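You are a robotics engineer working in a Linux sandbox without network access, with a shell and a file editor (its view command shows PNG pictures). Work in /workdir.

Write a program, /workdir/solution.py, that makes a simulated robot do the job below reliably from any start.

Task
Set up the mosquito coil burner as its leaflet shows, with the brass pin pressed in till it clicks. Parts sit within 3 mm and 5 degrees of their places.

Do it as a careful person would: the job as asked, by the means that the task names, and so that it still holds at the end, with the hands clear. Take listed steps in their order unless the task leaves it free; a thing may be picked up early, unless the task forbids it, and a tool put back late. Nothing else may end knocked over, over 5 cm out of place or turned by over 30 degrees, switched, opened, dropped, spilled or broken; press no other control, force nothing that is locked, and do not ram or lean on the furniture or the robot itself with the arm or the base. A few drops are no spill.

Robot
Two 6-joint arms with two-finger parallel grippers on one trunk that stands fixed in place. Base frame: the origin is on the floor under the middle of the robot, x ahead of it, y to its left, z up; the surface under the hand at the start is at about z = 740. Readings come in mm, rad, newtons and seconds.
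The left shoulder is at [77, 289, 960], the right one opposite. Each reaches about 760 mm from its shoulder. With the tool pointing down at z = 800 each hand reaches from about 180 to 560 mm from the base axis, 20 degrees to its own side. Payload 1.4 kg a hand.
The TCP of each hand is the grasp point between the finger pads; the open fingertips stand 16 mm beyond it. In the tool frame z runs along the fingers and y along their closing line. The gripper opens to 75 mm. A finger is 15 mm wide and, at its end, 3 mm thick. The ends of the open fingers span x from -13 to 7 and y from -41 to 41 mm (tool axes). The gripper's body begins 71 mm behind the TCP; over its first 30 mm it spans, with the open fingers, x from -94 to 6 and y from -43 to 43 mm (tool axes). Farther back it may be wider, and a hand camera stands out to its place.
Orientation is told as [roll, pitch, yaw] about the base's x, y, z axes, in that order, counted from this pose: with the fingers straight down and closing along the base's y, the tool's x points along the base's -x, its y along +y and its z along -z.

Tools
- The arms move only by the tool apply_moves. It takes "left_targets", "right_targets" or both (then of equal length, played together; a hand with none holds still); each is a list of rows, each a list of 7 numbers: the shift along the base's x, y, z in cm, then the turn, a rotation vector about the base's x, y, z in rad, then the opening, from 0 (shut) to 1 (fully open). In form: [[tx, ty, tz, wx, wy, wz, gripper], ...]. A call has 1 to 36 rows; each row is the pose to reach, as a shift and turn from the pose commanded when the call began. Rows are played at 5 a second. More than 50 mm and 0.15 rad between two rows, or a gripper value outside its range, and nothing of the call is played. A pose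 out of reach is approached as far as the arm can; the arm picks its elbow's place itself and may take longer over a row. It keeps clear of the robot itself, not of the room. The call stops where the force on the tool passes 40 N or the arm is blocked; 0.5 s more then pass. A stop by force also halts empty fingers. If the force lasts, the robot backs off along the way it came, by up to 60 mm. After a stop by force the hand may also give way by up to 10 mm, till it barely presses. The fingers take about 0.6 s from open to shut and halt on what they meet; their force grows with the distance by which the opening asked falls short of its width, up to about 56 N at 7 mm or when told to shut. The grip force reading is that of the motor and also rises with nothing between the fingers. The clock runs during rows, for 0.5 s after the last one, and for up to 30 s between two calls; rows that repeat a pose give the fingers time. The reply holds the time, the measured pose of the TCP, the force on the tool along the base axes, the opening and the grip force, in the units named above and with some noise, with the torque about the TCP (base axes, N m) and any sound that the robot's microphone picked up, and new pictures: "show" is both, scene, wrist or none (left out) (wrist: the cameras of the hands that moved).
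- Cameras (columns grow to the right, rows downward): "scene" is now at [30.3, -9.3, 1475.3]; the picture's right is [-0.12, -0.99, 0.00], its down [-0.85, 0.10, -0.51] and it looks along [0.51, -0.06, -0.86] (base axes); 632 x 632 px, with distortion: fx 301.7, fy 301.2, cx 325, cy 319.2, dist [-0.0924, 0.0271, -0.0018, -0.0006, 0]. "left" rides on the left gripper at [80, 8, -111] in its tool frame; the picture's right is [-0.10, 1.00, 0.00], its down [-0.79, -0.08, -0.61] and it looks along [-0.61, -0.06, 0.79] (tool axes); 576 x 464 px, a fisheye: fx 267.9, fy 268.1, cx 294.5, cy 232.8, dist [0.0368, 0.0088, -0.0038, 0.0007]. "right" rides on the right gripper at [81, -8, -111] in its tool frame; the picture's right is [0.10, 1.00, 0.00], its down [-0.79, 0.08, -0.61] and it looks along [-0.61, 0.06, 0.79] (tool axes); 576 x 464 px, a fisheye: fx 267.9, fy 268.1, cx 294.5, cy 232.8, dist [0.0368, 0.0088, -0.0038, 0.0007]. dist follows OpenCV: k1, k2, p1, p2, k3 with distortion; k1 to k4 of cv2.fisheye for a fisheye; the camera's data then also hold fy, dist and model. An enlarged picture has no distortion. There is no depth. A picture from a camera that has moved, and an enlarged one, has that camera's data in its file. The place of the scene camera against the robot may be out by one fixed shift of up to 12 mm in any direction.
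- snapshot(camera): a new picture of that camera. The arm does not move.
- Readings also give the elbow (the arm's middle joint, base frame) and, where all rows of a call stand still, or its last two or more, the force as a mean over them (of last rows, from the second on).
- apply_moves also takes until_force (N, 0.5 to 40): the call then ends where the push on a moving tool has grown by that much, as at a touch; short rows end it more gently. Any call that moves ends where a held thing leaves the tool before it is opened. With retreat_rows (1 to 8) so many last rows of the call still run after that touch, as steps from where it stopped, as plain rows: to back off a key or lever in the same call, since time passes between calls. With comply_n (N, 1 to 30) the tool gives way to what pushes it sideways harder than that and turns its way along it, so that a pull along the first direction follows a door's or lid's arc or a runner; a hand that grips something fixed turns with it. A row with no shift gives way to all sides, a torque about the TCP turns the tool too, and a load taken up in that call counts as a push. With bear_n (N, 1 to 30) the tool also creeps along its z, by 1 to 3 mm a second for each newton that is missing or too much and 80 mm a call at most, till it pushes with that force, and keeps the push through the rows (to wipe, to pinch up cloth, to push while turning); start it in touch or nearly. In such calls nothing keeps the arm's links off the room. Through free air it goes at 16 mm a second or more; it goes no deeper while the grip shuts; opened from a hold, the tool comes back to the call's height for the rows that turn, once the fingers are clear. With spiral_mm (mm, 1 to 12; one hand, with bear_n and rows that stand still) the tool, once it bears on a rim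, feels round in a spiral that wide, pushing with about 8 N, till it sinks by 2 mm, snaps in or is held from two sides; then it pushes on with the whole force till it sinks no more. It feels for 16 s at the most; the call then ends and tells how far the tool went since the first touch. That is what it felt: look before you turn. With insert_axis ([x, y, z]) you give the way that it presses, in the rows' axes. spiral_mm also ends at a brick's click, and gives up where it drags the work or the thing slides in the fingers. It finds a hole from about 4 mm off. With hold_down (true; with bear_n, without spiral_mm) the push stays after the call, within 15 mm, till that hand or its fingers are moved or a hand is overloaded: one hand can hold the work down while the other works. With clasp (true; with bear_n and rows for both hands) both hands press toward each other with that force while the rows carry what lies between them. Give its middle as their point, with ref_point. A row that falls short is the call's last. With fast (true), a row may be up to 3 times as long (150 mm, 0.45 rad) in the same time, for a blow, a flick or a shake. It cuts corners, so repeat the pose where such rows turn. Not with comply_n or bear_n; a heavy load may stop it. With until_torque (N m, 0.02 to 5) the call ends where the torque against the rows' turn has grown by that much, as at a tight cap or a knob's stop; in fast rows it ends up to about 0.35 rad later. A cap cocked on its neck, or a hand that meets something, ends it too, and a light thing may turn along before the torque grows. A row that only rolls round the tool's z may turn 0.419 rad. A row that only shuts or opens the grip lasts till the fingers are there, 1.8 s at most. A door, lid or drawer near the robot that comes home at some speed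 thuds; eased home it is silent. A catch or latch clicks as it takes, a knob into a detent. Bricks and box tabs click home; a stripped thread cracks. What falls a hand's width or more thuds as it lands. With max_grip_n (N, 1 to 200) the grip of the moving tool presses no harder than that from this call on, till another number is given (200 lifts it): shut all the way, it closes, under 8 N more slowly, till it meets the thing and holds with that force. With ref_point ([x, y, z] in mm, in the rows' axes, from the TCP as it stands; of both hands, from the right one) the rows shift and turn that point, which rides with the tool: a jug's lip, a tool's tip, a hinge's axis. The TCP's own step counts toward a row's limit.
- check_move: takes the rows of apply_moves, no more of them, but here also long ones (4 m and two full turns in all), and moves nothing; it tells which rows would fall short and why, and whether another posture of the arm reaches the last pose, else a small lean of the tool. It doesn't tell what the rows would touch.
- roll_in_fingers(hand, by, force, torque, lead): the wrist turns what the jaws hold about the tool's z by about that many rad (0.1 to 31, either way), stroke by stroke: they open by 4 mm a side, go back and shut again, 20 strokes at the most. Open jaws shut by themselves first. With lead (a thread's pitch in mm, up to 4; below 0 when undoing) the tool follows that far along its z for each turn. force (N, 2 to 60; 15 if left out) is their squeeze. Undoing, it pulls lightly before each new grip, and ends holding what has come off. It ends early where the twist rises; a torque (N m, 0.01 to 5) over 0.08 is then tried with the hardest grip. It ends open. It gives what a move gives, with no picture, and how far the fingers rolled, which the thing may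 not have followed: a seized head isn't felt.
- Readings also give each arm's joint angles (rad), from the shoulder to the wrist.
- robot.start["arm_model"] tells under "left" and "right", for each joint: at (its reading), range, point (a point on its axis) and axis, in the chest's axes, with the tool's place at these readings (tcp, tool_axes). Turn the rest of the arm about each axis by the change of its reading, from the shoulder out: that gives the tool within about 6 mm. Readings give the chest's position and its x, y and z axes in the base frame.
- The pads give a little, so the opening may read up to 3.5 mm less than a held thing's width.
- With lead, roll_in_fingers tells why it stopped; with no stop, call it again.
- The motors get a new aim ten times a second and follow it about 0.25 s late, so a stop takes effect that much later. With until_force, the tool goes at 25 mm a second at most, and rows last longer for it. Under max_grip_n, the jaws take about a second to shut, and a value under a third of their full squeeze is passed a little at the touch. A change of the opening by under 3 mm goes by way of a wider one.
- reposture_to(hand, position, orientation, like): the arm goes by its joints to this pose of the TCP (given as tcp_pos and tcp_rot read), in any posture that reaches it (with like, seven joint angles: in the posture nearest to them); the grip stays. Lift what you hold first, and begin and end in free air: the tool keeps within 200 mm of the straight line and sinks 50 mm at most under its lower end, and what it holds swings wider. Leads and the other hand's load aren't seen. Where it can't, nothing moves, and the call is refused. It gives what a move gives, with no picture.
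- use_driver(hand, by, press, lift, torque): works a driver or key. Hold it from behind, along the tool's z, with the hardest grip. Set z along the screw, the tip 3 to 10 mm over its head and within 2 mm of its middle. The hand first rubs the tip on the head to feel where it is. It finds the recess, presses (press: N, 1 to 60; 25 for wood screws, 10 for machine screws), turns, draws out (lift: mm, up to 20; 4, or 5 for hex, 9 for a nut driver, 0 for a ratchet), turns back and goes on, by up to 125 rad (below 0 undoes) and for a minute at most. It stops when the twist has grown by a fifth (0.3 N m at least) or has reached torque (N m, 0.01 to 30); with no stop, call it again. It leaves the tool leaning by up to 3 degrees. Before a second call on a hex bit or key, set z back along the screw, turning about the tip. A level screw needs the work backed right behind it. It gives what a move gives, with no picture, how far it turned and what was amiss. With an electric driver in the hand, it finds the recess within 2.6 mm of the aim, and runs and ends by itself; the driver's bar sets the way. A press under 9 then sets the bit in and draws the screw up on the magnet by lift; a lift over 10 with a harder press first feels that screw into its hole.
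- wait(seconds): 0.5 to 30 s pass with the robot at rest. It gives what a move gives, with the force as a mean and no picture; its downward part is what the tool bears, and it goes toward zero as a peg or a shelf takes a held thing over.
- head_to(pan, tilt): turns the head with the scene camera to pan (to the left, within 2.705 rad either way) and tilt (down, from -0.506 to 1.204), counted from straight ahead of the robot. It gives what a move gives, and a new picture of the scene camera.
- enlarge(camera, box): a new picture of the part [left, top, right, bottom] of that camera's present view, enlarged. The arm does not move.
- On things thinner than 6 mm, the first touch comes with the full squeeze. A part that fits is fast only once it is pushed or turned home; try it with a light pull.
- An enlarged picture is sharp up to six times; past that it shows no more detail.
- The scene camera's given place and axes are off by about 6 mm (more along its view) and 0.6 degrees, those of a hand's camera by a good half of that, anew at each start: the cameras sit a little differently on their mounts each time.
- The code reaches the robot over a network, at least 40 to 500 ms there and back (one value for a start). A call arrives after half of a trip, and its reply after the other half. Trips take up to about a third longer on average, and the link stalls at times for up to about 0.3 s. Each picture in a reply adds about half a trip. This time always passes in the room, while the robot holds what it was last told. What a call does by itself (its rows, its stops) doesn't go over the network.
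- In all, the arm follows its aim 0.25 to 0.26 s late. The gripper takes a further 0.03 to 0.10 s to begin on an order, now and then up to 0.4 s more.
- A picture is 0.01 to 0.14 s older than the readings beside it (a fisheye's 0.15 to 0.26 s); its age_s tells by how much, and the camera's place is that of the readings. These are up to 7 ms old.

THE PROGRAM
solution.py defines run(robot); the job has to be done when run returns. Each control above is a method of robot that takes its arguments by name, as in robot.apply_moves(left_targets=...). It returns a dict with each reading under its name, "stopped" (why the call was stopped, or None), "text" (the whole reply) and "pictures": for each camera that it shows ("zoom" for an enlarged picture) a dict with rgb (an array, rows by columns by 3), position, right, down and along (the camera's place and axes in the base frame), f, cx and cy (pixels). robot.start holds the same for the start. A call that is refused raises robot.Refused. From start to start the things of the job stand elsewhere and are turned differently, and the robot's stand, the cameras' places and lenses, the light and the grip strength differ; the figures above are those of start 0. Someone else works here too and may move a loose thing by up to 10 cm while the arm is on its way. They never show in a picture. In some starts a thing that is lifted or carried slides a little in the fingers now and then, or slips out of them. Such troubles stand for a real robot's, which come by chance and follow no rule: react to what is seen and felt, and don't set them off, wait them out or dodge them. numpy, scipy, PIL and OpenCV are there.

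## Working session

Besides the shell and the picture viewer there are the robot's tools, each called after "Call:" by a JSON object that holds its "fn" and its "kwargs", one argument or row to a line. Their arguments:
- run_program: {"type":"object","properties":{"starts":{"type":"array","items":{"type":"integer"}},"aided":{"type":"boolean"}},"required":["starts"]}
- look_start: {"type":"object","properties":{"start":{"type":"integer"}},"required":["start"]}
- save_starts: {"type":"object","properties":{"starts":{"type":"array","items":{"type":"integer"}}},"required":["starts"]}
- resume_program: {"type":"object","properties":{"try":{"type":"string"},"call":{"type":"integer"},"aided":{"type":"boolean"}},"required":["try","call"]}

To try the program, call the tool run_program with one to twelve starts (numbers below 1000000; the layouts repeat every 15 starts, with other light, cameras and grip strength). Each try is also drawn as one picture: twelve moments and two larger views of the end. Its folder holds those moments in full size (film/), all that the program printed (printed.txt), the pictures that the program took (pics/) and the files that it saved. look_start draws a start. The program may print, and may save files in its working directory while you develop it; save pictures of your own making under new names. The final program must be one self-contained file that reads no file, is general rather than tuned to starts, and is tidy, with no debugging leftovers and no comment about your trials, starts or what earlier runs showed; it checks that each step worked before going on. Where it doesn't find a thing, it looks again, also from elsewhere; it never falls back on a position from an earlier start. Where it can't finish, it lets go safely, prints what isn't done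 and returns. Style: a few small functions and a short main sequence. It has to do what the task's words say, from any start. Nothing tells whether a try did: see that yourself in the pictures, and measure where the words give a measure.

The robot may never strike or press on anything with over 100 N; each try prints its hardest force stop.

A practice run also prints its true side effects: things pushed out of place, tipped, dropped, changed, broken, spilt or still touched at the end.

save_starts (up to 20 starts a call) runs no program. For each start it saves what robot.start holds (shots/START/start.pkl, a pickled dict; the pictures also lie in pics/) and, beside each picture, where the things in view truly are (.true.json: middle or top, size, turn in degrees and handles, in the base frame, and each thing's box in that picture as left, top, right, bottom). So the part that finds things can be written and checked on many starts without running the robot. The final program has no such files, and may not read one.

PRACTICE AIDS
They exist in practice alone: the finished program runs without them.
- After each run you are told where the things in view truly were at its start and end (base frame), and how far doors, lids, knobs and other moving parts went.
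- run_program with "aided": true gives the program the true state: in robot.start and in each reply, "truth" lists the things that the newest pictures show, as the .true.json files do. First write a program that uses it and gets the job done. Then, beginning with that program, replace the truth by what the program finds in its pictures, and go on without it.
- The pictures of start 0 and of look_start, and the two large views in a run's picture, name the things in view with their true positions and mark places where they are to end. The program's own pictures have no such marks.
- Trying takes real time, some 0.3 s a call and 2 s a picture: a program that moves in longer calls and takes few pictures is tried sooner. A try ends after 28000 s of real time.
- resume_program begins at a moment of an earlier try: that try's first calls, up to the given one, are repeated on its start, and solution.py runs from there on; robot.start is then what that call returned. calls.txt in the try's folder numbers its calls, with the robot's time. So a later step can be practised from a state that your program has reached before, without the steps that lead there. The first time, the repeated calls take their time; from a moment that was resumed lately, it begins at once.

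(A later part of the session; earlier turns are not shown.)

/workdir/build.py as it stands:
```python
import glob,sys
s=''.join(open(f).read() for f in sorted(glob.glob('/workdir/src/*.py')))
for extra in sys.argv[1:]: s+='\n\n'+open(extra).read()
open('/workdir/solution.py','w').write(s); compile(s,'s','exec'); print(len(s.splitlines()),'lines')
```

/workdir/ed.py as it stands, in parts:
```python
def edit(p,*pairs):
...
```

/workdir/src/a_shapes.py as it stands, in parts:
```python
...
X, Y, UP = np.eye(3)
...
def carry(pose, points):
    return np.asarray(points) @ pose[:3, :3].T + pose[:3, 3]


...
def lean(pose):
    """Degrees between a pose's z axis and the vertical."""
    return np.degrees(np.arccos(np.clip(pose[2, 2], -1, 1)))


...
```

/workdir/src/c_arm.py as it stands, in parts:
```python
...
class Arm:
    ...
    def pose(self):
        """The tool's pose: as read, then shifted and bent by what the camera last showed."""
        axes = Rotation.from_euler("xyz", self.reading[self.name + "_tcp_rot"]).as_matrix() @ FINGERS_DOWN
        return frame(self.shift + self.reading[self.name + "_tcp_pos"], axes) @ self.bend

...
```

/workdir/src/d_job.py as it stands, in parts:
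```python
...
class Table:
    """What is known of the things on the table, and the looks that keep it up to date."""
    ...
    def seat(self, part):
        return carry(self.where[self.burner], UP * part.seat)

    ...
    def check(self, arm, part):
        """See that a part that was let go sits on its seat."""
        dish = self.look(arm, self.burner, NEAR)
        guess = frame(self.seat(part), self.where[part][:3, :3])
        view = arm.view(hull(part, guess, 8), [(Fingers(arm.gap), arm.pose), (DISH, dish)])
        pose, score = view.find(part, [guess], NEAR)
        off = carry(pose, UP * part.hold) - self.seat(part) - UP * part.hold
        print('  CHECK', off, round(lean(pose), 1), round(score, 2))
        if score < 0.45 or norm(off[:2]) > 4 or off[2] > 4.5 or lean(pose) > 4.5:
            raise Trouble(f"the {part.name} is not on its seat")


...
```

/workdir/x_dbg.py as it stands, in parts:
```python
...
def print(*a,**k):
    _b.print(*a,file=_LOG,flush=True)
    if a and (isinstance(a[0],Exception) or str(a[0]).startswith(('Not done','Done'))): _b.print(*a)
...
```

```bash
cd /workdir; cat x_dbg.py; cat x_inj.py; cat lg; cat ed.py; cat dev.py; cat t17.py t19.py; ls runs | tail -20
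```

```text
# ---- development instrumentation
import builtins as _b
_LOG=open('log.txt','w')
def print(*a,**k):
    _b.print(*a,file=_LOG,flush=True)
    if a and (isinstance(a[0],Exception) or str(a[0]).startswith(('Not done','Done'))): _b.print(*a)
import time as _time
from PIL import Image as _Image
np.set_printoptions(precision=2,suppress=True,linewidth=190)
_KEEP=True;_S={'n':0,'calls':0}
def _overlay(v,shape,pose,text):
    im=np.clip(v.image,0,255).astype(np.uint8); im=(255*(im/255.)**.75).astype(np.uint8)
    P,D=v.outline(shape,pose,shape.size/25)
    if len(P):
        uv,n=v.trace(pose,P,D); d,w=v.nearest_edges(uv,n,1.5)
        for u,g in zip(uv,w>.3): cv2.circle(im,tuple((u*16).round().astype(int)),14,(255,0,255) if g else (255,255,0),-1,cv2.LINE_AA,4)
    im=cv2.resize(im,(576,576))
    cv2.putText(im,text,(4,20),0,.7,(0,0,0),4);cv2.putText(im,text,(4,20),0,.7,(255,255,255),2)
    return im
_find=View.find
def _f(self,shape,guesses,doubt,*a,**k):
    t=_time.time();pose,score=_find(self,shape,guesses,doubt,*a,**k); n=_S['n']=_S['n']+1
    name=getattr(shape,'name','fingers')
    print(f'      #{n} {name} {score:.2f} at {pose[:3,3].round(1)} lean {lean(pose):.1f} moved {(pose-guesses[0])[:3,3].round(1)} {_time.time()-t:.1f}s')
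    _Image.fromarray(_overlay(self,shape,pose,f'{n} {name} {score:.2f}')).save(f'v{n:03d}.jpg',quality=88)
    if _KEEP:
        import pickle; pickle.dump(dict(name=name,rgb=np.clip(self.image,0,255).round().astype(np.uint8),f=self.focal,c=self.centre,camera=self.camera,pose=pose,guess=guesses[0],doubt=doubt,score=score,screens=[(getattr(s,'name',None) or s.gap,p) for s,p in self.screens],placed=[p.name for p in getattr(shape,'placed',[])]),open(f'v{n:03d}.pkl','wb'))
    return pose,score
View.find=_f
def _wrap(cls,name,after=None):
    f=getattr(cls,name)
    def g(self,*a,**k):
        if after is None: print(f'{name}',[x.name for x in a if hasattr(x,'name')])
        r=f(self,*a,**k)
        if after: after(self,r,*a,**k)
        return r
    setattr(cls,name,g)
for _n in ('survey','hover','pick','lift','insert','release','check','press','clear','set_down'):
    for _c in (Job,Table):
        if hasattr(_c,_n): _wrap(_c,_n)
def _rep(A): r=A.reading; return f"F {np.array(r[A.name+'_wrist_force'])} gap {A.gap} t {r['time']}"+(' HEARD '+str(r['heard']) if 'heard' in r else '')
_wrap(Arm,'settle',lambda A,r,goal,*a,**k:print(f"    settle {goal[:3,3].round(1)} miss {(A.pose-goal)[:3,3].round(1)} {_rep(A)}"))
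_wrap(Arm,'glide',lambda A,r,goal,*a,**k:print(f"    glide {goal[:3,3].round(1)} miss {(A.pose-goal)[:3,3].round(1)} {_rep(A)}"))
_wrap(Arm,'grip',lambda A,r,*a,**k:print(f"    grip {a} force {A.reading[A.name+'_grasp_force']} {_rep(A)}"))
_wrap(Arm,'push',lambda A,r,rest,f:print(f'    push {f} {_rep(A)}'))
_wrap(Table,'sight',lambda J,r,A,*a:print(f"  OFF {r} lean {lean(A.pose@A.held):.1f} held {carry(A.held,UP*A.load.hold)} bend {np.degrees(turn_of(A.bend[:3,:3])).round(1)} {A.shift.round()}"))
_wrap(Job,'plan',lambda J,r,p,pose,arms:print(f"  plan {r[0].name} fits {r[2]} at {pose[:3,3].round()} lean {lean(pose):.0f} tilt {np.degrees(np.arctan2(-r[1][2,0],-r[1][2,2])):.0f} q {r[0].solve(pose@r[1])[0]}"))
_run=run
class _Proxy:
    def __init__(s,robot): s._r=robot; s.start=robot.start; s.Refused=robot.Refused
    def __getattr__(s,k):
        f=getattr(s._r,k)
        def g(*a,**kw):
            _S['calls']+=1
            r=f(*a,**kw)
            if r.get('heard') or r.get('stopped'): print('  !! call',_S['calls'],k,'heard',r.get('heard'),'stopped',r.get('stopped'))
            return r
        return g
import pickle as _pk
_fit=Job.fit
def _fit2(self,part):
    T=self.table
    _pk.dump(dict(start=_S['start'],calls=_S['calls'],arms=[{k:getattr(a,k) for k in ('mount','bend','command','opening','shift','heard')} for a in self.arms],
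      placed=[p.name for p in T.burner.placed],done=T.done,where={p.name:v for p,v in T.where.items()},rest=T.coil_rest,he=T.head_error),open(f"state{_S['calls']}.pkl",'wb'))
    print('FIT',part.name,'after call',_S['calls'])
    return _fit(self,part)
Job.fit=_fit2
_init=Job.__init__
def _init2(self,robot):
    now=robot.start; st=None
    if now['time']>0.05:
        st=_pk.load(open('/workdir/tmp/resume.pkl','rb')); robot.start=st['start']; _S['calls']=st['calls']
    _S['start']=dict(robot.start)
    _init(self,robot)
    if st:
        by={p.name:p for p in STEPS}; T=self.table; by['dish']=T.burner
        for a,d in zip(self.arms,st['arms']):
            a.reading=now; a.command=a.joints; a.__dict__.update(d); a.opening*=75 if 0<a.opening<=1 else 1
        T.burner.placed=tuple(by[n] for n in st['placed']); T.done=st.get('done',len(st['placed'])); T.where={by[n]:v for n,v in st['where'].items()}; T.coil_rest=st['rest']; T.head_error=st['he']
Job.__init__=_init2
def run(robot):
    import traceback,sys
    try: _run(_Proxy(robot))
    except Exception: traceback.print_exc(file=sys.stdout,limit=-3); traceback.print_exc(file=_LOG); _LOG.flush()
# ---- development: injected drops
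import json as _json
_CFG=_json.load(open('/workdir/tmp/inject.json'))
_hover=Job.hover
def _hover2(self,arm,part):
    todo=_CFG.get('drop',{})
    if part.name in todo:
        lo,hi=todo.pop(part.name)
        rng=np.random.default_rng(int(abs(_S['start']['left_tcp_pos'][0])*10)+len(todo)+_CFG.get('seed',0))
        f=max(0,rng.uniform(lo,hi)); table=self.table
        print('INJECT drop',part.name,round(f,2)); _b.print('INJECT drop',part.name,round(f,2))
        if f>0:
            cost, pose = best_spin(arm, part, arm.held, frame(table.seat(part)), table.things(part))
            safe = max([part.entry + 30] + [p.seat + p.height + 24 - part.seat for p in table.burner.placed])
            goal=self.aim(arm,pose@inv(arm.held),safe)
            q0,q1=arm.joints,arm.solve(goal)[0]; mid=arm.forward(q0+(q1-q0)*f)[0]
            mid[2,3]=max(goal[2,3],arm.pose[2,3])
            self.travel(arm,mid)
        print('INJECT at',(arm.pose@arm.held)[:3,3])
        arm.grip(part.width+14); arm.glide(raised(arm.pose,45),20); arm.grip(0)
        raise Trouble('injected drop')
    return _hover(self,arm,part)
Job.hover=_hover2
_aim=Job.aim
def _aim2(self,arm,spin,height):
    pose=_aim(self,arm,spin,height)
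    off=_CFG.get('offset',{}).get(arm.load.name)
    if off and height<arm.load.entry+7: pose=frame(off)@pose
    return pose
Job.aim=_aim2
_release=Job.release
def _release2(self,arm):
    _CFG.get('offset',{}).pop(arm.load.name,None); return _release(self,arm)
Job.release=_release2

_check=Table.check
def _check2(self,arm,part):
    try: _check(self,arm,part)
    finally:
        if part is COVER and _CFG.get('headcheck'):
            J=_S['job']
            arm.glide(frame(arm.pose[:3,3],attitude(arm.bearing(arm.pose[:3,3]),0.45)),20)
            try: self.look(arm,self.burner,MIDDLING); _check(self,arm,part)
            except Trouble as e: print('second',e)
            J.clear(); self.survey(); raise SystemError('stop here')
Table.check=_check2
_i3=Job.__init__
def _init3(self,robot): _i3(self,robot); _S['job']=self
Job.__init__=_init3
#!/bin/bash
# lg START [run] : condensed log of the latest run of a start
d=$(ls -d /workdir/runs/${2:-*}_start$1 | tail -1); echo $d
grep -v '^      #\|glide' $d/log.txt | sed 's/  */ /g; s/\[ /[/g' | cut -c1-150
def edit(p,*pairs):
    s=open(p).read()
    for a,b in pairs:
        if isinstance(a,tuple):
            i=s.index(a[0]); j=s.index(a[1],i) if a[1] else len(s); s=s[:i]+b+s[j:]
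        else:
            assert a in s,a
            s=s.replace(a,b)
    open(p,'w').write(s)
import glob,os
import numpy as np, cv2
def source(): return ''.join(open(f).read() for f in sorted(glob.glob('/workdir/src/*.py')))
exec(compile(source(),'core','exec'))
def overlay(v,items,k=1,size=None,text=''):
    im=np.clip(v.image,0,255).astype(np.uint8); im=(255*(im/255.)**.75).astype(np.uint8)
    if k!=1: im=cv2.resize(im,None,fx=k,fy=k,interpolation=cv2.INTER_CUBIC)
    for shape,pose in items:
        P,D=v.outline(shape,pose,shape.size/25)
        if len(P)==0: continue
        uv,n=v.trace(pose,P,D); d,w=v.nearest_edges(uv,n,1.5)
        for u,g in zip(uv,w>.3): cv2.circle(im,tuple((((u+.5)*k-.5)*16).round().astype(int)),14,(255,0,255) if g else (255,255,0),-1,cv2.LINE_AA,4)
    if size: im=cv2.resize(im,(size,size),interpolation=cv2.INTER_AREA)
    cv2.putText(im,text,(4,16),0,.5,(0,0,0),3);cv2.putText(im,text,(4,16),0,.5,(255,255,255),1)
    return im
def sheet(ims,cols,fn):
    from PIL import Image
    ims=list(ims)
    while len(ims)%cols: ims.append(ims[0]*0)
    Image.fromarray(np.vstack([np.hstack(ims[i:i+cols]) for i in range(0,len(ims),cols)])).save(fn)
NAMES={'burner dish':DISH,'ash pan':PAN,'coil pin':PIN,'mosquito coil':COIL,'burner cover':COVER}
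def tool(r,h): return frame(r[h+'_tcp_pos'],Rotation.from_euler('xyz',r[h+'_tcp_rot']).as_matrix()@FINGERS_DOWN)
import pickle
SHAPES={p.name:p for p in (DISH,)+STEPS}
def load(fn):
    d=pickle.load(open(fn,'rb'))
    v=View.__new__(View); v.camera=d['camera']; v.eye=v.camera[:3,3]; v.focal=d['f']; v.centre=d['c']; v.image=d['rgb'].astype(np.float32)
    v.screens=[(SHAPES[s] if isinstance(s,str) else Fingers(s),p) for s,p in d['screens']]
    shape=SHAPES.get(d['name'])
    if d['name']=='dish': shape=Burner(); shape.placed=[SHAPES[n] for n in d['placed']]
    return v,shape,d
np.set_printoptions(precision=2,suppress=True,linewidth=170)
def job_from(fn):
    st=pickle.load(open(fn,'rb'))
    class R: start=st['start']
    J=Job(R); T=J.table; by={p.name:p for p in STEPS}; by['dish']=T.burner
    for a,d in zip(J.arms,st['arms']): a.__dict__.update(d)
    T.burner.placed=tuple(by[n] for n in st['placed']); T.done=st['done']; T.where={by[n]:v for n,v in st['where'].items()}; T.coil_rest=st['rest']
    return J
import json
def job_layout(s):
    N={'burner dish':'dish','ash pan':PAN,'coil pin':PIN,'mosquito coil':COIL,'burner cover':COVER}
    class R: start=pickle.load(open(f'shots/{s}/start.pkl','rb'))
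    J=Job(R); T=J.table; tr={}
    for f in glob.glob(f'shots/{s}/pics/*.true.json'):
        d=json.load(open(f)); d=d if isinstance(d,list) else d.get('things',d)
        for t in d: tr[t['name']]=t
    for n,p in N.items():
        p=T.burner if p=='dish' else p; t=tr[n]
        T.where[p]=frame(t['centre'][:2]+[775.5 if p is COIL else 740],turn(UP*np.radians(t['yaw']-90)) if p is COIL else np.eye(3))
    pose=T.where[COIL]; T.coil_rest=[(*carry(pose, X * x)[:2], radius, TABLE + top) for x, radius, top in ((0, 10, 43), (0, 45, 18), (70, 50, 18))]
    return J
from dev import *
import json,time,sys
N={'burner dish':'dish','ash pan':PAN,'coil pin':PIN,'mosquito coil':COIL,'burner cover':COVER}
np.set_printoptions(precision=2)
for s in range(15):
    class R: start=pickle.load(open(f'shots/{s}/start.pkl','rb'))
    J=Job(R); T=J.table; tr={}
    for f in glob.glob(f'shots/{s}/pics/*.true.json'):
        d=json.load(open(f)); d=d if isinstance(d,list) else d.get('things',d)
        for t in d: tr[t['name']]=t
    if not all(n in tr for n in N): print(s,'missing',[n for n in N if n not in tr]); continue
    for n,p in N.items():
        p=T.burner if p=='dish' else p; t=tr[n]
        T.where[p]=frame(t['centre'][:2]+[775.5 if p is COIL else 740],turn(UP*np.radians(t['yaw']-90)) if p is COIL else np.eye(3))
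    pose=T.where[COIL]; T.coil_rest=[(*carry(pose, X * x)[:2], radius, TABLE + top) for x, radius, top in ((0, 10, 43), (0, 45, 18), (70, 50, 18))]
    out=[]
    for k,p in enumerate(STEPS):
        T.done=k; T.burner.placed=STEPS[:k]; o=f'{p.name[-4:]}'
        for off in (0,25):
            pose=frame(X*off)@T.where[p]
            try:
                t0=time.time();arm,hold,fits=J.plan(p,pose,J.arms if off==0 else [arm]); q=arm.solve(pose@hold)[0]
                o+=f" {arm.name[0]}{np.degrees(np.arctan2(np.hypot(*hold[:2,2]),-hold[2,2])):.0f}/{q[2]:.2f}{'' if fits else '!'}"
            except Trouble as e: o+=' NONE'
        out.append(o.ljust(27))
    print(s,*out,round(time.time()-t0,1))
import dev,sys,time
from dev import *
rng=np.random.default_rng(1)
if len(sys.argv)>1: dev.TILTS=eval(sys.argv[1])
bad=0;n=0;fit=0;t0=time.time()
for s in range(15):
    J=job_layout(s); T=J.table; T.done=1; T.burner.placed=STEPS[:1]; p0=T.where[PIN][:3,3].copy(); o=''
    if p0[0]<480: continue
    for k in range(8):
        while 1:
            p=p0+polar(rng.uniform(58,100),rng.uniform(0,7),0)
            if clearance(p[None],T.things(PIN))>25 and p[0]<680: break
        st=stances(PIN)[1+k%3]; pose=frame(p,turn(UP*rng.uniform(0,7)))@st; T.note(PIN,pose); n+=1
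        try:
            arm,hold,fits=J.plan(PIN,T.where[PIN],J.arms); fit+=fits
            o+=f" {arm.name[0]}{np.degrees(np.arctan2(np.hypot(*hold[:2,2]),-hold[2,2])):.0f}{'' if fits else '!'}"
        except Trouble: o+=f' NONE({p[0]:.0f},{p[1]:.0f},{lean(pose):.0f},{np.degrees(heading(pose[:3,2])):.0f})'; bad+=1
    print(s,p0[:2],o,flush=True)
print(bad,fit,n,(time.time()-t0)/n)
028_start23
028_start24
029_start22
030_start25
030_start26
030_start27
030_start28
030_start29
030_start37
031_start25
031_start27
031_start29
031_start37
031_start39
031_start43
032_start30
032_start31
032_start32
032_start33
033_start43
```

```bash
cd /workdir; for d in runs/03[0-3]_start* runs/02[6-9]_start*; do [ -f $d/log.txt ] && { echo -n "$d: "; awk '/^FIT/{p=$2} /CHECK/{printf "%s %s | ", p, $0}' $d/log.txt | sed 's/CHECK//g; s/  */ /g'; echo; }; done; (timeout 250 python3 t17.py > tmp/t17.out 2>&1 &) ; timeout 280 python3 t19.py; cat tmp/t17.out
```

```text
runs/030_start25: 
runs/030_start26: 
runs/030_start27: 
runs/030_start28: 
runs/030_start29: 
runs/030_start37: 
runs/031_start25: ash [0.53 0.35 0.28] 0.2 0.77 | pin [ 0.2 0.3 -1.33] 0.5 0.79 | coil [-0.55 -0.42 1.05] 0.3 0.88 | cover [ 0.8 0.42 -1.18] 1.3 0.56 | 
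runs/031_start27: ash [-0.03 -0.64 0.11] 0.1 0.81 | pin [-0.63 -0.43 0.33] 0.6 0.87 | coil [-0.43 -0.22 0.32] 0.6 0.88 | cover [ 1.73 -0.34 -2.23] 1.1 0.54 | 
runs/031_start29: ash [ 0.45 -0.02 0.24] 0.2 0.74 | pin [ 0. 0.03 -0.45] 0.1 0.88 | coil [-0.18 -0.6 -0.15] 0.1 0.88 | cover [ 3.29 3.26 -0.42] 2.0 0.55 | cover [ 2.29 -0.36 -1.57] 1.1 0.7 | 
runs/031_start37: ash [-0.01 0.21 0.2 ] 0.2 0.77 | pin [ 0.1 -0.03 -0.68] 0.7 0.89 | coil [ 0.18 -0.23 -0.14] 0.1 0.88 | cover [ 1.75 -0.49 -2.66] 1.0 0.55 | 
runs/031_start39: ash [0.11 0.47 0.25] 0.3 0.71 | 
runs/031_start43: ash [0.69 0.19 0.1 ] 0.1 0.78 | pin [-0.13 -0.05 -0.07] 0.6 0.85 | coil [-0.66 -0.85 1.76] 0.2 0.87 | cover [ 3.45 -3.43 -1.81] 2.9 0.6 | cover [ 1.12 -0.84 -2.33] 1.4 0.67 | 
runs/032_start30: ash [ 0.37 -0.16 0.2 ] 0.2 0.78 | pin [ 0.39 -0.13 -0.65] 1.5 0.86 | coil [-0.55 -0.56 0.94] 0.6 0.86 | cover [ 0.21 -1.05 -1.71] 1.1 0.63 | 
runs/032_start31: ash [0.54 0.24 0.15] 0.1 0.77 | pin [-0.37 0.14 -1.08] 0.9 0.8 | coil [-0.19 -0.76 3.1 ] 1.2 0.87 | cover [ 1.71 -1.4 -1.66] 1.0 0.59 | 
runs/032_start32: ash [0.45 0.33 0.38] 0.3 0.74 | pin [-0.12 0.25 -0.5 ] 1.3 0.81 | coil [ 0.31 -0.28 0.54] 0.3 0.87 | cover [ 0.86 -0.39 -1.98] 0.2 0.58 | 
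runs/032_start33: ash [0.3 0.08 0.31] 0.2 0.75 | pin [ 0.06 -0.05 -0.69] 1.0 0.81 | coil [-0.78 -0.15 1.37] 0.1 0.86 | cover [ 1.09 1.01 -1.99] 0.6 0.59 | 
runs/033_start43: cover [ 3.44 -1.61 -1.53] 2.3 0.62 | 
runs/026_start15: ash [0.08 0.65 0.13] 0.4 0.78 | pin [ 0.13 0.47 -1.53] 0.7 0.68 | coil [-1.03 -0.57 2.36] 0.0 0.85 | 
runs/026_start16: ash [0.34 0.27 0.28] 0.2 0.75 | pin [ 0.2 0.2 -1.24] 0.1 0.66 | coil [ 0.6 0.59 -0.37] 0.2 0.78 | 
runs/026_start17: ash [1.17 0.03 0.16] 0.2 0.76 | pin [-0.47 -0.28 -0.45] 0.7 0.81 | coil [ 0.38 -0.25 0.26] 0.2 0.83 | cover [-0.68 0.3 -2.6 ] 1.9 0.67 | 
runs/026_start18: ash [0.71 0.14 0.15] 0.2 0.77 | pin [-0.19 0.34 -0.73] 0.8 0.77 | 
runs/027_start18: 
runs/028_start19: ash [ 0.62 -0.09 0.24] 0.2 0.75 | pin [ 0.13 0.2 -1.3 ] 0.6 0.76 | coil [0.88 0.07 0.06] 0.5 0.87 | cover [ 0.53 -0.34 -1.75] 0.3 0.56 | 
runs/028_start20: ash [-0.17 -0.6 0.37] 0.3 0.74 | pin [-0.26 -0.38 -0.61] 1.7 0.74 | coil [-0.49 -0.83 0.6 ] 0.2 0.85 | cover [ 0.14 -0.83 -0.65] 0.7 0.54 | 
runs/028_start21: ash [0.28 0.44 0.11] 0.2 0.78 | pin [ 0.22 0.29 -1.08] 0.8 0.79 | coil [-0.23 -0.07 0.81] 0.3 0.88 | cover [ 1.9 1.09 -1.06] 1.4 0.69 | 
runs/028_start22: ash [ 0.61 -0.09 0.13] 0.1 0.78 | pin [ 0.45 -0.26 -1.31] 0.6 0.78 | coil [-7.89 2.22 -5.49] 3.3 0.25 | 
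runs/028_start23: ash [ 0.35 -0.26 0.16] 0.1 0.76 | pin [-0.19 0.15 -0.58] 0.6 0.87 | coil [-0.59 0.42 0.3 ] 0.2 0.88 | cover [ 1.14 -1.88 -1.6 ] 0.9 0.54 | 
runs/028_start24: ash [-0.06 -0.31 0.27] 0.2 0.75 | pin [-0.03 0.2 -0.33] 0.6 0.89 | coil [-1. -0.7 0.49] 0.3 0.87 | cover [ 1.26 -0.9 -2.13] 1.0 0.68 | 
runs/029_start22: 
2 [500.  94.]  l52 r55 l102! l17 r55 l117! r11 l55
3 [ 645. -182.]  r52 r122! r162! r82! NONE(632,-97,90,-52) r100! r51! r63!
4 [ 496. -214.]  r12 r45 r122! r27 r60 r82! r12 r45
6 [ 505. -199.]  r52 l45 r122! r57 r56 r82! r17 r60
7 [530. 237.]  l27 l125! l97! l97! l105! l77! l52 l75!
8 [569.  83.]  l87! l67! l147! l52 l51 l139! l52 l126!
9 [610.  16.]  l91! l106! r80! r17 l82! l158! l85! l58!
11 [ 605. -194.]  r97! r120! r147! l9 r126! r147! r57 r130!
13 [ 596. -258.]  r32 r130! r160! r22 r40 r78! r22 r55
1 32 72 1.413571599456999
0  pan r25/1.40 r30/1.45      pin r20/2.43 r20/2.34       coil r20/1.64 r20/1.48      over l50/1.64 l50/1.49      0.5
1  pan r40/1.43 r40/1.26      pin r15/1.88 r15/1.77       coil r15/1.52 r15/1.35      over l45/1.45 l50/1.42      0.5
2  pan l15/2.08 l15/1.96      pin l20/1.35 l30/1.30       coil r40/1.34 r40/1.15      over l35/1.34 l40/1.32      0.5
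3  pan l25/2.27 l25/2.17      pin r45/1.39 r45/1.20       coil r15/1.43 r20/1.41      over r40/1.34 r50/1.38      0.5
4  pan l10/1.34 l20/1.48      pin r10/1.43 r15/1.41       coil r40/1.41 r40/1.26      over l50/1.41 l55/1.36      0.4
5  pan l30/1.35 l35/1.33      pin r15/2.48 r15/2.39       coil r20/1.35 r25/1.34      over l55/1.34 l60/1.29      0.4
6  pan l10/1.48 l15/1.47      pin r25/1.77 r25/1.62       coil r25/1.42 r25/1.31      over r55/1.28 r60/1.19      0.4
7  pan l45/0.83 l45/0.58      pin l30/1.30 l20/1.33       coil r30/1.81 r30/1.70      over l15/1.38 l20/1.37      0.6
8  pan l10/1.87 l10/1.74      pin l35/1.43 l40/1.40       coil r20/1.69 r20/1.65      over l40/1.38 l45/1.35      0.5
9  pan l20/2.40 l20/2.29      pin l45/1.01 l45/0.73       coil r35/1.74 r30/1.53      over l30/1.42 l35/1.41      0.6
10  pan l15/1.34 l20/1.32      pin r15/2.06 r15/1.95       coil r25/1.38 r30/1.37      over r45/1.34 r50/1.32      0.5
11  pan l20/2.20 l20/2.09      pin r30/1.26 r40/1.37       coil r10/1.80 r10/1.66      over l40/1.45 l45/1.43      0.5
12  pan r45/0.82 r50/0.79      pin r35/2.26 r35/2.15       coil r35/2.38 r35/2.27      over l25/1.68 l25/1.53      0.6
13  pan l10/1.38 l15/1.37      pin r30/1.40 r35/1.37       coil r20/1.76 r15/1.48      over l60/0.98 l65/0.86      0.3
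14  pan l25/1.80 l25/1.66      pin l45/1.43 l45/1.35       coil r35/1.97 r30/1.73      over r65/0.89 r65/0.60      0.3
```

```bash
cd /workdir; python3 - <<'E'
from ed import edit
edit('src/d_job.py',("""        off = carry(pose, UP * part.hold) - self.seat(part) - UP * part.hold
        print('  CHECK', off, round(lean(pose), 1), round(score, 2))
""","""        off = pose[:3, 3] - self.seat(part)
"""))
edit('x_dbg.py',("_run=run\n","""_chk=Table.check
def _chk2(self,arm,part):
    try: _chk(self,arm,part)
    finally: p,s=_S['last']; print('  CHECK',p[:3,3]-self.seat(part),round(lean(p),1),round(s,2))
Table.check=_chk2
_run=run
"""),("    name=getattr(shape,'name','fingers')\n","    name=getattr(shape,'name','fingers'); _S['last']=pose,score\n"))
E
python3 build.py x_dbg.py; df -h /workdir | tail -1; du -sh runs
```

```text
1050 lines
/dev/vda        252G  9.2G   73G  12% /
7.7G	runs
```

Call:
{"fn": "run_program", "kwargs": {
  "starts": [34,35,36,38,40,41,42,44]
}}

```text
start 34: the program ran to its end; ended at 359 s after 186 calls; force stops 0; side effects: none; picture: runs/034_start34/film.png
truly, at the start (base frame, mm): burner dish middle [359.0, 15.0, 756.0], turned -29.0 degrees; ash pan middle [502.0, 179.0, 750.0], turned -92.0 degrees; mosquito coil middle [606.0, -127.0, 778.0], turned -98.0 degrees; burner cover middle [660.0, 184.0, 780.0], turned -33.0 degrees; coil pin middle [496.0, -214.0, 761.0], turned -71.0 degrees; coil rest middle [572.0, -122.0, 761.0], turned -98.0 degrees; new drag disc middle [470.0, -430.0, 744.0], turned -90.0 degrees
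truly, at the end (base frame, mm): burner dish middle [359.0, 15.0, 756.0], turned -29.0 degrees; ash pan middle [360.0, 14.0, 762.0], turned -116.0 degrees; mosquito coil middle [360.0, 15.0, 795.0], turned -63.0 degrees; burner cover middle [359.0, 15.0, 802.0], turned -66.0 degrees; coil pin middle [359.0, 15.0, 782.0], turned -34.0 degrees; new drag disc middle [470.0, -430.0, 744.0], turned -90.0 degrees
Done: the burner is set up.

start 35: the program ran to its end; ended at 621 s after 326 calls; force stops 0; side effects: none; picture: runs/034_start35/film.png
truly, at the start (base frame, mm): burner dish middle [447.0, -42.0, 756.0], turned 33.0 degrees; ash pan middle [599.0, 226.0, 750.0], turned 70.0 degrees; mosquito coil middle [556.0, -270.0, 778.0], turned -106.0 degrees; burner cover middle [630.0, 11.0, 780.0], turned 95.0 degrees; coil pin middle [299.0, -199.0, 761.0], turned -167.0 degrees; coil rest middle [522.0, -260.0, 761.0], turned -106.0 degrees; new drag disc middle [470.0, -530.0, 744.0], turned -90.0 degrees; reel spool middle [610.0, -505.0, 765.0], turned -90.0 degrees
truly, at the end (base frame, mm): burner dish middle [447.0, -42.0, 756.0], turned 33.0 degrees; ash pan middle [447.0, -43.0, 762.0], turned 32.0 degrees; mosquito coil middle [448.0, -42.0, 795.0], turned -71.0 degrees; burner cover middle [448.0, -41.0, 802.0], turned 80.0 degrees; coil pin middle [447.0, -42.0, 782.0], turned -157.0 degrees; new drag disc middle [470.0, -530.0, 744.0], turned -90.0 degrees
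the coil does not go in
Done: the burner is set up.

start 36: the program ran to its end; ended at 460 s after 208 calls; force stops 0; side effects: none; picture: runs/034_start36/film.png
truly, at the start (base frame, mm): burner dish middle [400.0, 83.0, 756.0], turned -5.0 degrees; ash pan middle [494.0, 351.0, 750.0], turned -92.0 degrees; mosquito coil middle [498.0, -50.0, 778.0], turned -87.0 degrees; burner cover middle [658.0, -52.0, 780.0], turned -3.0 degrees; coil pin middle [505.0, -199.0, 761.0], turned 96.0 degrees; new drag disc middle [470.0, -330.0, 744.0], turned -90.0 degrees; coil rest middle [463.0, -52.0, 761.0], turned -87.0 degrees; scrap tray middle [490.0, -680.0, 751.0], turned -90.0 degrees; reel spool middle [610.0, -305.0, 765.0], turned -90.0 degrees
truly, at the end (base frame, mm): burner dish middle [401.0, 83.0, 756.0], turned -5.0 degrees; ash pan middle [401.0, 83.0, 762.0], turned -132.0 degrees; mosquito coil middle [400.0, 82.0, 795.0], turned -44.0 degrees; burner cover middle [400.0, 83.0, 802.0], turned 22.0 degrees; coil pin middle [401.0, 83.0, 782.0], turned 131.0 degrees; new drag disc middle [470.0, -330.0, 744.0], turned -90.0 degrees; scrap tray middle [490.0, -680.0, 751.0], turned -90.0 degrees
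Done: the burner is set up.

start 38: the program ran to its end; ended at 352 s after 188 calls; force stops 0; side effects: none; picture: runs/034_start38/film.png
truly, at the start (base frame, mm): burner dish middle [417.0, 41.0, 756.0], turned -45.0 degrees; ash pan middle [427.0, 251.0, 750.0], turned -119.0 degrees; mosquito coil middle [460.0, -145.0, 778.0], turned -116.0 degrees; burner cover middle [634.0, 256.0, 780.0], turned -43.0 degrees; coil pin middle [569.0, 83.0, 761.0], turned -67.0 degrees; coil rest middle [429.0, -130.0, 761.0], turned -116.0 degrees
truly, at the end (base frame, mm): burner dish middle [418.0, 41.0, 756.0], turned -45.0 degrees; ash pan middle [418.0, 42.0, 762.0], turned -143.0 degrees; mosquito coil middle [417.0, 41.0, 795.0], turned -62.0 degrees; burner cover middle [417.0, 41.0, 802.0], turned -74.0 degrees; new drag disc middle [470.0, -430.0, 744.0], turned -90.0 degrees
Done: the burner is set up.

start 40: the program ran to its end; ended at 399 s after 207 calls; force stops 0; side effects: none; picture: runs/034_start40/film.png
truly, at the start (base frame, mm): burner dish middle [418.0, -11.0, 756.0], turned -140.0 degrees; ash pan middle [535.0, 232.0, 750.0], turned 132.0 degrees; mosquito coil middle [574.0, -287.0, 778.0], turned -111.0 degrees; burner cover middle [615.0, -68.0, 780.0], turned -157.0 degrees; coil pin middle [394.0, -183.0, 761.0], turned -1.0 degrees; coil rest middle [542.0, -275.0, 761.0], turned -111.0 degrees; new drag disc middle [470.0, -530.0, 744.0], turned -90.0 degrees
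truly, at the end (base frame, mm): burner dish middle [418.0, -11.0, 756.0], turned -140.0 degrees; ash pan middle [419.0, -11.0, 762.0], turned 100.0 degrees; mosquito coil middle [418.0, -10.0, 795.0], turned -61.0 degrees; burner cover middle [417.0, -12.0, 802.0], turned -134.0 degrees; coil pin middle [418.0, -11.0, 783.0], turned 19.0 degrees; new drag disc middle [470.0, -530.0, 744.0], turned -90.0 degrees; coil rest middle [541.0, -274.0, 761.0], turned -110.0 degrees
the right arm was stopped: stopped in row 7 (right hand): the held thing left the tool; the commanded pose is now the measured one
Done: the burner is set up.

start 41: the program ran to its end; ended at 625 s after 302 calls; force stops 0; side effects: none; picture: runs/034_start41/film.png
truly, at the start (base frame, mm): burner dish middle [413.0, -31.0, 756.0], turned -133.0 degrees; ash pan middle [395.0, 206.0, 750.0], turned 4.0 degrees; mosquito coil middle [426.0, -195.0, 778.0], turned -50.0 degrees; burner cover middle [588.0, 97.0, 780.0], turned 14.0 degrees; coil pin middle [605.0, -194.0, 761.0], turned -67.0 degrees; coil rest middle [399.0, -217.0, 761.0], turned -50.0 degrees
truly, at the end (base frame, mm): burner dish middle [413.0, -31.0, 756.0], turned -133.0 degrees; ash pan middle [413.0, -31.0, 762.0], turned -25.0 degrees; mosquito coil middle [414.0, -30.0, 795.0], turned -71.0 degrees; burner cover middle [413.0, -30.0, 802.0], turned -13.0 degrees; new drag disc middle [470.0, -530.0, 744.0], turned -90.0 degrees; coil rest middle [398.0, -216.0, 761.0], turned -50.0 degrees
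the left arm was stopped: stopped in row 8 (left hand): the held thing left the tool; the commanded pose is now the measured one
the ash pan is not where it was
the left arm was stopped: stopped in row 8 (left hand): the held thing left the tool; the commanded pose is now the measured one
Done: the burner is set up.

start 42: the program ran to its end; ended at 574 s after 244 calls; force stops 0; side effects: none; picture: runs/034_start42/film.png
truly, at the start (base frame, mm): burner dish middle [487.0, 48.0, 756.0], turned 173.0 degrees; ash pan middle [638.0, 14.0, 750.0], turned 20.0 degrees; mosquito coil middle [426.0, -237.0, 778.0], turned -76.0 degrees; burner cover middle [519.0, 245.0, 780.0], turned 5.0 degrees; coil pin middle [422.0, -127.0, 761.0], turned -41.0 degrees; coil rest middle [392.0, -246.0, 761.0], turned -76.0 degrees
truly, at the end (base frame, mm): burner dish middle [487.0, 48.0, 756.0], turned 173.0 degrees; ash pan middle [488.0, 48.0, 762.0], turned 18.0 degrees; mosquito coil middle [487.0, 48.0, 795.0], turned -33.0 degrees; burner cover middle [487.0, 49.0, 802.0], turned -18.0 degrees; coil pin middle [487.0, 48.0, 783.0], turned -28.0 degrees; new drag disc middle [470.0, -530.0, 744.0], turned -90.0 degrees; coil rest middle [392.0, -244.0, 761.0], turned -75.0 degrees
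Done: the burner is set up.

start 44: the program ran to its end; ended at 397 s after 192 calls; force stops 0; side effects: none; picture: runs/034_start44/film.png
truly, at the start (base frame, mm): burner dish middle [501.0, 27.0, 756.0], turned 143.0 degrees; ash pan middle [509.0, 257.0, 750.0], turned -66.0 degrees; mosquito coil middle [489.0, -135.0, 778.0], turned -68.0 degrees; burner cover middle [702.0, 12.0, 780.0], turned 32.0 degrees; coil pin middle [334.0, -226.0, 761.0], turned 69.0 degrees; coil rest middle [457.0, -148.0, 761.0], turned -68.0 degrees; new drag disc middle [520.0, -480.0, 744.0], turned -90.0 degrees
truly, at the end (base frame, mm): burner dish middle [501.0, 27.0, 756.0], turned 143.0 degrees; ash pan middle [502.0, 27.0, 762.0], turned -96.0 degrees; mosquito coil middle [502.0, 27.0, 795.0], turned -51.0 degrees; burner cover middle [501.0, 27.0, 802.0], turned 31.0 degrees; coil pin middle [501.0, 27.0, 783.0], turned 99.0 degrees; new drag disc middle [520.0, -480.0, 744.0], turned -90.0 degrees
Done: the burner is set up.
```

```bash
cd /workdir; ./lg 35 | awk '/FIT coil/{p=1} p' | head -170
```

```text
FIT coil after call 102
survey []
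 plan right fits True at [562. -258. 774.] lean 0 tilt 20 q [0.06 0.88 1.35 0.56 1.6 0.17]
 plan right fits True at [562. -258. 774.] lean 0 tilt 20 q [0.06 0.88 1.35 0.57 1.6 0.17]
pick ['right', 'coil']
 settle [558.4 -256. 815.9] miss [0.3 1.8 1.2] F [-0.7 -0.7 -0.6] gap 70.6 t 207.1
 settle [558.3 -256.2 797.9] miss [-0. 0.2 -0.6] F [1.2 -0.3 -0.1] gap 70.6 t 211.5
 settle [558.3 -256.2 785.9] miss [-0.6 0.2 0.5] F [-1.1 0.3 0.5] gap 70.6 t 216.0
 grip (0, 20) force 16.6 F [0.2 -1. -0.4] gap 51.1 t 219.2
lift ['right']
 settle [557.9 -256.1 804.4] miss [0.7 -0.4 -0.8] F [0.1 0. -1.3] gap 51.1 t 224.6
insert ['right', 'coil']
hover ['right', 'coil']
 OFF [-1.22 -2.06 39.65] lean 4.1 held [0.36 -0.13 14.04] bend [2. 0.5 -0.5] [5. 16. 1.]
 settle [447.9 -32.7 840.1] miss [-0.6 -1.6 -0.7] F [-0.6 -0.6 -0.2] gap 50.8 t 236.5
 OFF [-1.15 -1.14 31.15] lean 0.2 held [0.42 -0.15 13.96] bend [2.1 0.4 -0.6] [4. 17. 1.]
 settle [448. -32.6 826.1] miss [0.3 0.4 0.4] F [0.1 0.3 -0.3] gap 50.8 t 241.0
 OFF [0.06 0.17 16.29] lean 2.9 held [1.72 -0.2 16.01] bend [2.1 0.4 -0.6] [4. 17. 1.]
 settle [447.6 -32.8 816.2] miss [3.8 1.1 6.1] F [-0.8 0.1 0.5] gap 50.8 t 247.7
 OFF [4.2 1.19 12.12] lean 1.5 held [1.58 -0.16 16.24] bend [2.2 0.3 -0.6] [4. 17. 1.]
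lift ['right']
 settle [451.3 -32. 840.3] miss [0.1 -1.1 0.3] F [-0.7 -0.6 0.7] gap 50.8 t 254.3
hover ['right', 'coil']
 OFF [0.19 -2.72 39.05] lean 0.6 held [1.67 -0.21 16.08] bend [2.2 0.4 -0.6] [4. 16. 1.]
 settle [447.6 -32.9 842.3] miss [-0.5 -0.4 0.3] F [0.1 0.2 -0.1] gap 50.8 t 264.1
 OFF [-0.89 0.41 32.37] lean 0.1 held [1.59 -0.2 16.22] bend [2.2 0.4 -0.6] [4. 17. 1.]
 settle [447.5 -32.9 828.3] miss [-0.8 -0.4 0.1] F [-0.8 -0.1 0.6] gap 50.8 t 268.7
 OFF [-0.72 -0.53 17.83] lean 0.1 held [1.71 -0.22 16.03] bend [2.1 0.3 -0.6] [4. 17. 0.]
 settle [447.6 -32.8 816.2] miss [3.1 3.1 5.9] F [1. 0.3 0.1] gap 50.8 t 275.6
 OFF [3.48 2.65 12.37] lean 1.2 held [1.84 -0.24 15.78] bend [2.1 0.3 -0.6] [4. 16. 0.]
lift ['right']
 settle [451. -30.2 840.3] miss [1.5 1. 0.7] F [-0.5 -1. -0.5] gap 50.8 t 282.1
hover ['right', 'coil']
 OFF [-1.95 -0.77 37.77] lean 1.0 held [1.69 -0.19 15.95] bend [2.1 0.4 -0.6] [4. 16. 1.]
 settle [447.7 -32.8 842.2] miss [0.9 1. 0.8] F [-1.2 -0.4 0.2] gap 50.8 t 291.9
 OFF [0.91 1.4 32.79] lean 0.3 held [1.66 -0.21 16.07] bend [2.1 0.4 -0.6] [4. 17. 1.]
 settle [447.6 -32.8 828.2] miss [-0.5 -1. 0.3] F [-1. 0.5 -0.6] gap 50.8 t 296.5
 OFF [-0.41 -0.97 18.16] lean 0.0 held [1.62 -0.21 16.14] bend [2.1 0.3 -0.6] [4. 16. 0.]
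 settle [447.5 -32.9 828.3] miss [0.1 -0.2 -0.2] F [0.9 -0.1 -0.2] gap 50.8 t 300.7
 OFF [-0.39 0.11 17.93] lean 0.3 held [1.72 -0.22 15.98] bend [2.1 0.3 -0.6] [4. 17. 1.]
 settle [447.7 -32.8 816.2] miss [3.1 2.8 6. ] F [-0.1 0.4 1.6] gap 50.8 t 307.8
 OFF [3.61 2.77 12.29] lean 1.2 held [1.77 -0.22 15.9 ] bend [2.1 0.2 -0.6] [4. 17. 1.]
lift ['right']
 settle [451.1 -30.2 840.3] miss [1. 1. -1.4] F [1.2 0.6 0. ] gap 50.8 t 314.4
hover ['right', 'coil']
 OFF [-2.7 -0.14 36.74] lean 0.8 held [1.67 -0.21 16.05] bend [2.2 0.5 -0.6] [4. 18. 0.]
 settle [447.6 -32.8 842.2] miss [0. 0.4 1. ] F [-0.6 -0.1 0.3] gap 50.8 t 323.2
 OFF [0.77 -0.43 33.36] lean 0.4 held [1.67 -0.21 16.06] bend [2.2 0.4 -0.6] [4. 17. 1.]
 settle [447.6 -32.8 828.2] miss [-0. 0.3 0.7] F [0.2 0.2 -0.1] gap 50.8 t 327.8
 OFF [0.44 -0.13 18.67] lean 0.3 held [1.63 -0.21 16.12] bend [2.1 0.3 -0.6] [4. 16. 0.]
 settle [447.6 -32.9 816.3] miss [3.3 1. 5.6] F [-1. 0.1 1.1] gap 50.8 t 334.9
 OFF [3.63 1.8 12.13] lean 1.3 held [1.58 -0.2 16.15] bend [2.1 0.3 -0.6] [4. 17. 1.]
lift ['right']
 settle [450.8 -31.2 840.3] miss [0.3 -0.7 -0.8] F [0.7 0.7 -0.3] gap 50.8 t 341.3
hover ['right', 'coil']
 OFF [-3.1 -2.21 37.07] lean 1.1 held [1.68 -0.21 15.99] bend [2.2 0.5 -0.6] [4. 17. 1.]
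 settle [447.7 -32.8 842.2] miss [0.1 0.4 0.4] F [-0.1 0.4 -0.1] gap 50.8 t 349.9
 OFF [0.55 0.13 32.63] lean 0.2 held [1.63 -0.2 16.08] bend [2.1 0.4 -0.6] [4. 17. 1.]
 settle [447.6 -32.8 828.3] miss [-0.4 0.7 0.8] F [-0.1 -0.5 0. ] gap 50.8 t 354.5
 OFF [-0.82 0.73 18.69] lean 0.2 held [1.84 -0.23 15.75] bend [2.1 0.2 -0.6] [4. 16. 0.]
 settle [447.9 -32.6 828.1] miss [0.1 -0.4 -1. ] F [1.4 -0.4 0.3] gap 50.8 t 358.6
 OFF [-0.41 0.29 16.91] lean 0.2 held [1.73 -0.19 15.85] bend [2.2 0.3 -0.6] [3. 17. 0.]
 settle [447.8 -32.7 816.1] miss [2.6 1.6 5.7] F [-0.7 -0.7 1.5] gap 50.8 t 365.6
 OFF [3.71 0.74 12.3 ] lean 1.0 held [1.76 -0.23 15.83] bend [2.2 0.3 -0.6] [4. 16. 1.]
lift ['right']
 settle [451.3 -32.1 840.3] miss [-0.9 -0.7 -0.4] F [-0.4 0.9 0.1] gap 50.8 t 371.9
hover ['right', 'coil']
 OFF [-3.12 -2.14 33.99] lean 5.0 held [2.68 -0.16 17.15] bend [2.2 0.5 -0.6] [4. 17. 1.]
 settle [447.1 -33.3 843.3] miss [-0.2 -0. -1.5] F [1.1 0.2 -1. ] gap 50.4 t 380.7
 OFF [0.15 -0.98 30.02] lean 0.3 held [2.53 -0.13 17.37] bend [2.2 0.3 -0.6] [4. 16. 0.]
 settle [446.9 -33.4 829.4] miss [0.4 0.5 1.3] F [-0.6 -0.8 0. ] gap 50.4 t 385.2
 OFF [0.61 0.67 19.68] lean 0.3 held [2.55 -0.13 17.35] bend [2.2 0.3 -0.6] [4. 16. 1.]
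 settle [446.9 -33.4 817.4] miss [3. 2.2 5.9] F [0.8 -0.3 0.3] gap 50.4 t 392.5
 OFF [3.29 2.79 12.21] lean 1.5 held [2.57 -0.19 17.3 ] bend [2.2 0.3 -0.6] [4. 17. 1.]
lift ['right']
 settle [449.9 -30.7 841.5] miss [-0.3 -0.5 -0.8] F [0.1 -0.3 0.3] gap 50.4 t 399.1
the coil does not go in
clear []
set_down ['right']
 plan right fits True at [300. 100. 740.] lean 0 tilt 10 q [1.02 0.91 1.4 0.65 1.53 0. ]
 settle [296.7 94.8 783.7] miss [0.9 0. -0.2] F [0.5 1. -0.1] gap 50.4 t 411.4
 settle [296.7 94.8 772.7] miss [-1.6 -0.9 -0.2] F [-0.7 -0.1 0.4] gap 50.4 t 415.9
 settle [296.7 94.8 766.7] miss [-0.8 -0.8 1.3] F [0.1 0.8 -0.1] gap 50.4 t 420.1
 settle [296.7 94.8 760.7] miss [-1.2 -1. 0.9] F [-0.6 -0.1 -1.2] gap 50.4 t 424.3
 settle [296.7 94.8 754.7] miss [2.1 3.3 6.4] F [-0.3 0.3 2.4] gap 50.4 t 428.5
 settle [298.8 98.2 760.1] miss [0.4 0.6 1.2] F [-0.8 1.1 -0.8] gap 50.4 t 432.3
release ['right']
 grip (70.5,) force 0.1 F [-0.5 0.5 -1.2] gap 70.6 t 434.0
 settle [299.2 98.8 791.4] miss [-0.8 -1.4 -0.1] F [0.1 -1.1 -0.3] gap 70.6 t 439.6
FIT coil after call 233
survey []
 plan right fits True at [304. 105. 740.] lean 0 tilt 10 q [1.02 0.93 1.36 0.67 1.53 0. ]
 plan right fits True at [304. 105. 740.] lean 0 tilt 10 q [1.03 0.94 1.34 0.68 1.54 0.01]
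pick ['right', 'coil']
 settle [301.4 104. 787. ] miss [1. 0.6 1.2] F [0.5 0.5 -0.4] gap 70.6 t 469.9
 settle [301.5 103.9 769. ] miss [0.4 0.6 2.5] F [-0.8 -0.8 0.9] gap 70.6 t 474.3
 settle [301.5 103.6 757. ] miss [0.6 0.5 -0.8] F [1. -0.9 -0.4] gap 70.6 t 479.0
 grip (0, 20) force 17.2 F [-0.2 -0.3 1.4] gap 52.9 t 482.1
lift ['right']
 settle [301.9 103.6 774.6] miss [-2. -1.9 -1.6] F [-0.5 -0.3 0.1] gap 52.9 t 487.3
insert ['right', 'coil']
hover ['right', 'coil']
 OFF [3.66 6.77 45.59] lean 0.9 held [-1.96 0.1 16. ] bend [1.8 0.4 -0.6] [5. 17. 1.]
 settle [448.6 -32.6 842.5] miss [0.4 1. 0.6] F [1.3 0.8 0.2] gap 50.8 t 498.3
 OFF [0.54 0.65 32.33] lean 0.4 held [-2.01 0.08 16.13] bend [1.8 0.1 -0.6] [4. 16. 0.]
 settle [448.5 -32.6 828.6] miss [-1.2 0.8 0.1] F [0.6 0.9 -0.4] gap 50.8 t 502.8
 OFF [-0.73 0.36 17.89] lean 0.2 held [-2. 0.08 16.11] bend [1.8 0.1 -0.6] [5. 16. 0.]
 settle [448.5 -32.6 816.6] miss [-0.1 -0.6 -0.9] F [-0.7 -0.2 -0.9] gap 50.8 t 509.6
 OFF [-0.2 -0.35 5.51] lean 0.1 held [-1.97 0.07 16.09] bend [1.8 0.2 -0.6] [5. 16. 1.]
 settle [448.6 -32.5 809.6] miss [0.6 0.3 1.1] F [-0.3 0.6 0.3] gap 50.8 t 515.0
 OFF [0.64 -0.03 0.11] lean 0.1 held [-1.94 0.07 16.04] bend [1.8 0.2 -0.6] [5. 16. 0.]
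release ['right']
 grip (70.5,) force 0.1 F [-1.1 -0.7 -0.6] gap 70.6 t 517.3
 settle [448.9 -33.1 840.7] miss [-0.5 -0.8 -2.8] F [-0.6 -0.1 0.6] gap 70.6 t 522.9
check ['right', 'coil']
 CHECK [0.62 -0.09 0.07] 0.2 0.86
clear []
FIT cover after call 275
survey []
 plan left fits True at [634. 23. 740.] lean 0 tilt 60 q [0.49 0.97 1.41 -0.26 1.64 -0. ]
 plan left fits True at [634. 23. 740.] lean 0 tilt 60 q [0.49 1. 1.33 -0.19 1.63 0.01]
pick ['left', 'cover']
 settle [626.3 27.1 845. ] miss [2.7 -1.2 6.9] F [1.6 0.1 0.3] gap 42.5 t 551.3
 settle [626.3 27.1 827. ] miss [-0.3 0. -0.2] F [-0.5 0.2 1. ] gap 42.5 t 556.3
 settle [626.3 27.1 815. ] miss [-1. 0. 0.4] F [0.8 0. -0.2] gap 42.5 t 560.7
 grip (0, 30) force 27.8 F [-1.7 2. -0.5] gap 22.3 t 563.3
lift ['left']
 settle [627.4 27.3 833. ] miss [-6.2 4.1 -15.6] F [-1.1 0.5 -1.6] gap 22.3 t 568.7
insert ['left', 'cover']
hover ['left', 'cover']
 OFF [0.62 0.87 60.96] lean 2.0 held [-0.28 -0.13 9.87] bend [1.7 -1.1 -0.4] [3. 18. 1.]
 settle [445.8 -24.1 893.3] miss [1. 0.7 0.6] F [0.4 -0.9 -2. ] gap 22.3 t 579.1
 OFF [0.05 -0.41 56.52] lean 0.1 held [-0.27 -0.11 10.08] bend [1.6 -1.3 -0.4] [2. 17. 0.]
 settle [445.7 -24. 850.9] miss [-0.3 1. 2.3] F [-0.8 0.4 -0.7] gap 22.3 t 584.7
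 OFF [-0.81 0.93 16.15] lean 0.4 held [-0.27 -0.07 10.1 ] bend [1.6 -1.1 -0.3] [2. 16. 1.]
 settle [445.6 -24. 850.9] miss [-0.6 0.3 -2.7] F [0.2 -0.3 -2.3] gap 22.3 t 588.7
 OFF [-0.66 1.28 11.22] lean 0.4 held [-0.3 -0.04 10.08] bend [1.7 -1.2 -0.4] [2. 17. 1.]
 settle [445.6 -24.1 850.9] miss [-0.1 -0.3 -1.3] F [0.4 0. -1.6] gap 22.3 t 592.7
 OFF [-0.26 -0.67 12.56] lean 0.2 held [-0.3 -0.13 10.06] bend [1.7 -1.2 -0.4] [2. 17. 1.]
 settle [445.7 -24. 838.8] miss [1. -0.2 1.9] F [0.7 0. -2.4] gap 22.3 t 599.5
 OFF [1.28 -0.07 3.59] lean 1.0 held [0.23 -0.32 9.27] bend [1.7 -1.2 -0.4] [2. 17. 1.]
 settle [446.6 -24.5 836.2] miss [0.5 0.2 0.8] F [-0.1 0.4 -1.6] gap 22.3 t 604.0
 OFF [0.85 0.26 -0.14] lean 0.7 held [-0.12 0.01 10.02] bend [1.7 -1.2 -0.4] [2. 17. 1.]
release ['left']
 grip (42.5,) force 0.1 F [-0.3 -0.7 -0.8] gap 42.5 t 606.8
 settle [448.4 -25.1 868.4] miss [6.9 -5.4 14.5] F [0.3 0.2 -1.1] gap 42.5 t 612.4
check ['left', 'cover']
 CHECK [1.17 -0.09 -0.99] 1.3 0.61
clear []
Done: the burner is set up.
```

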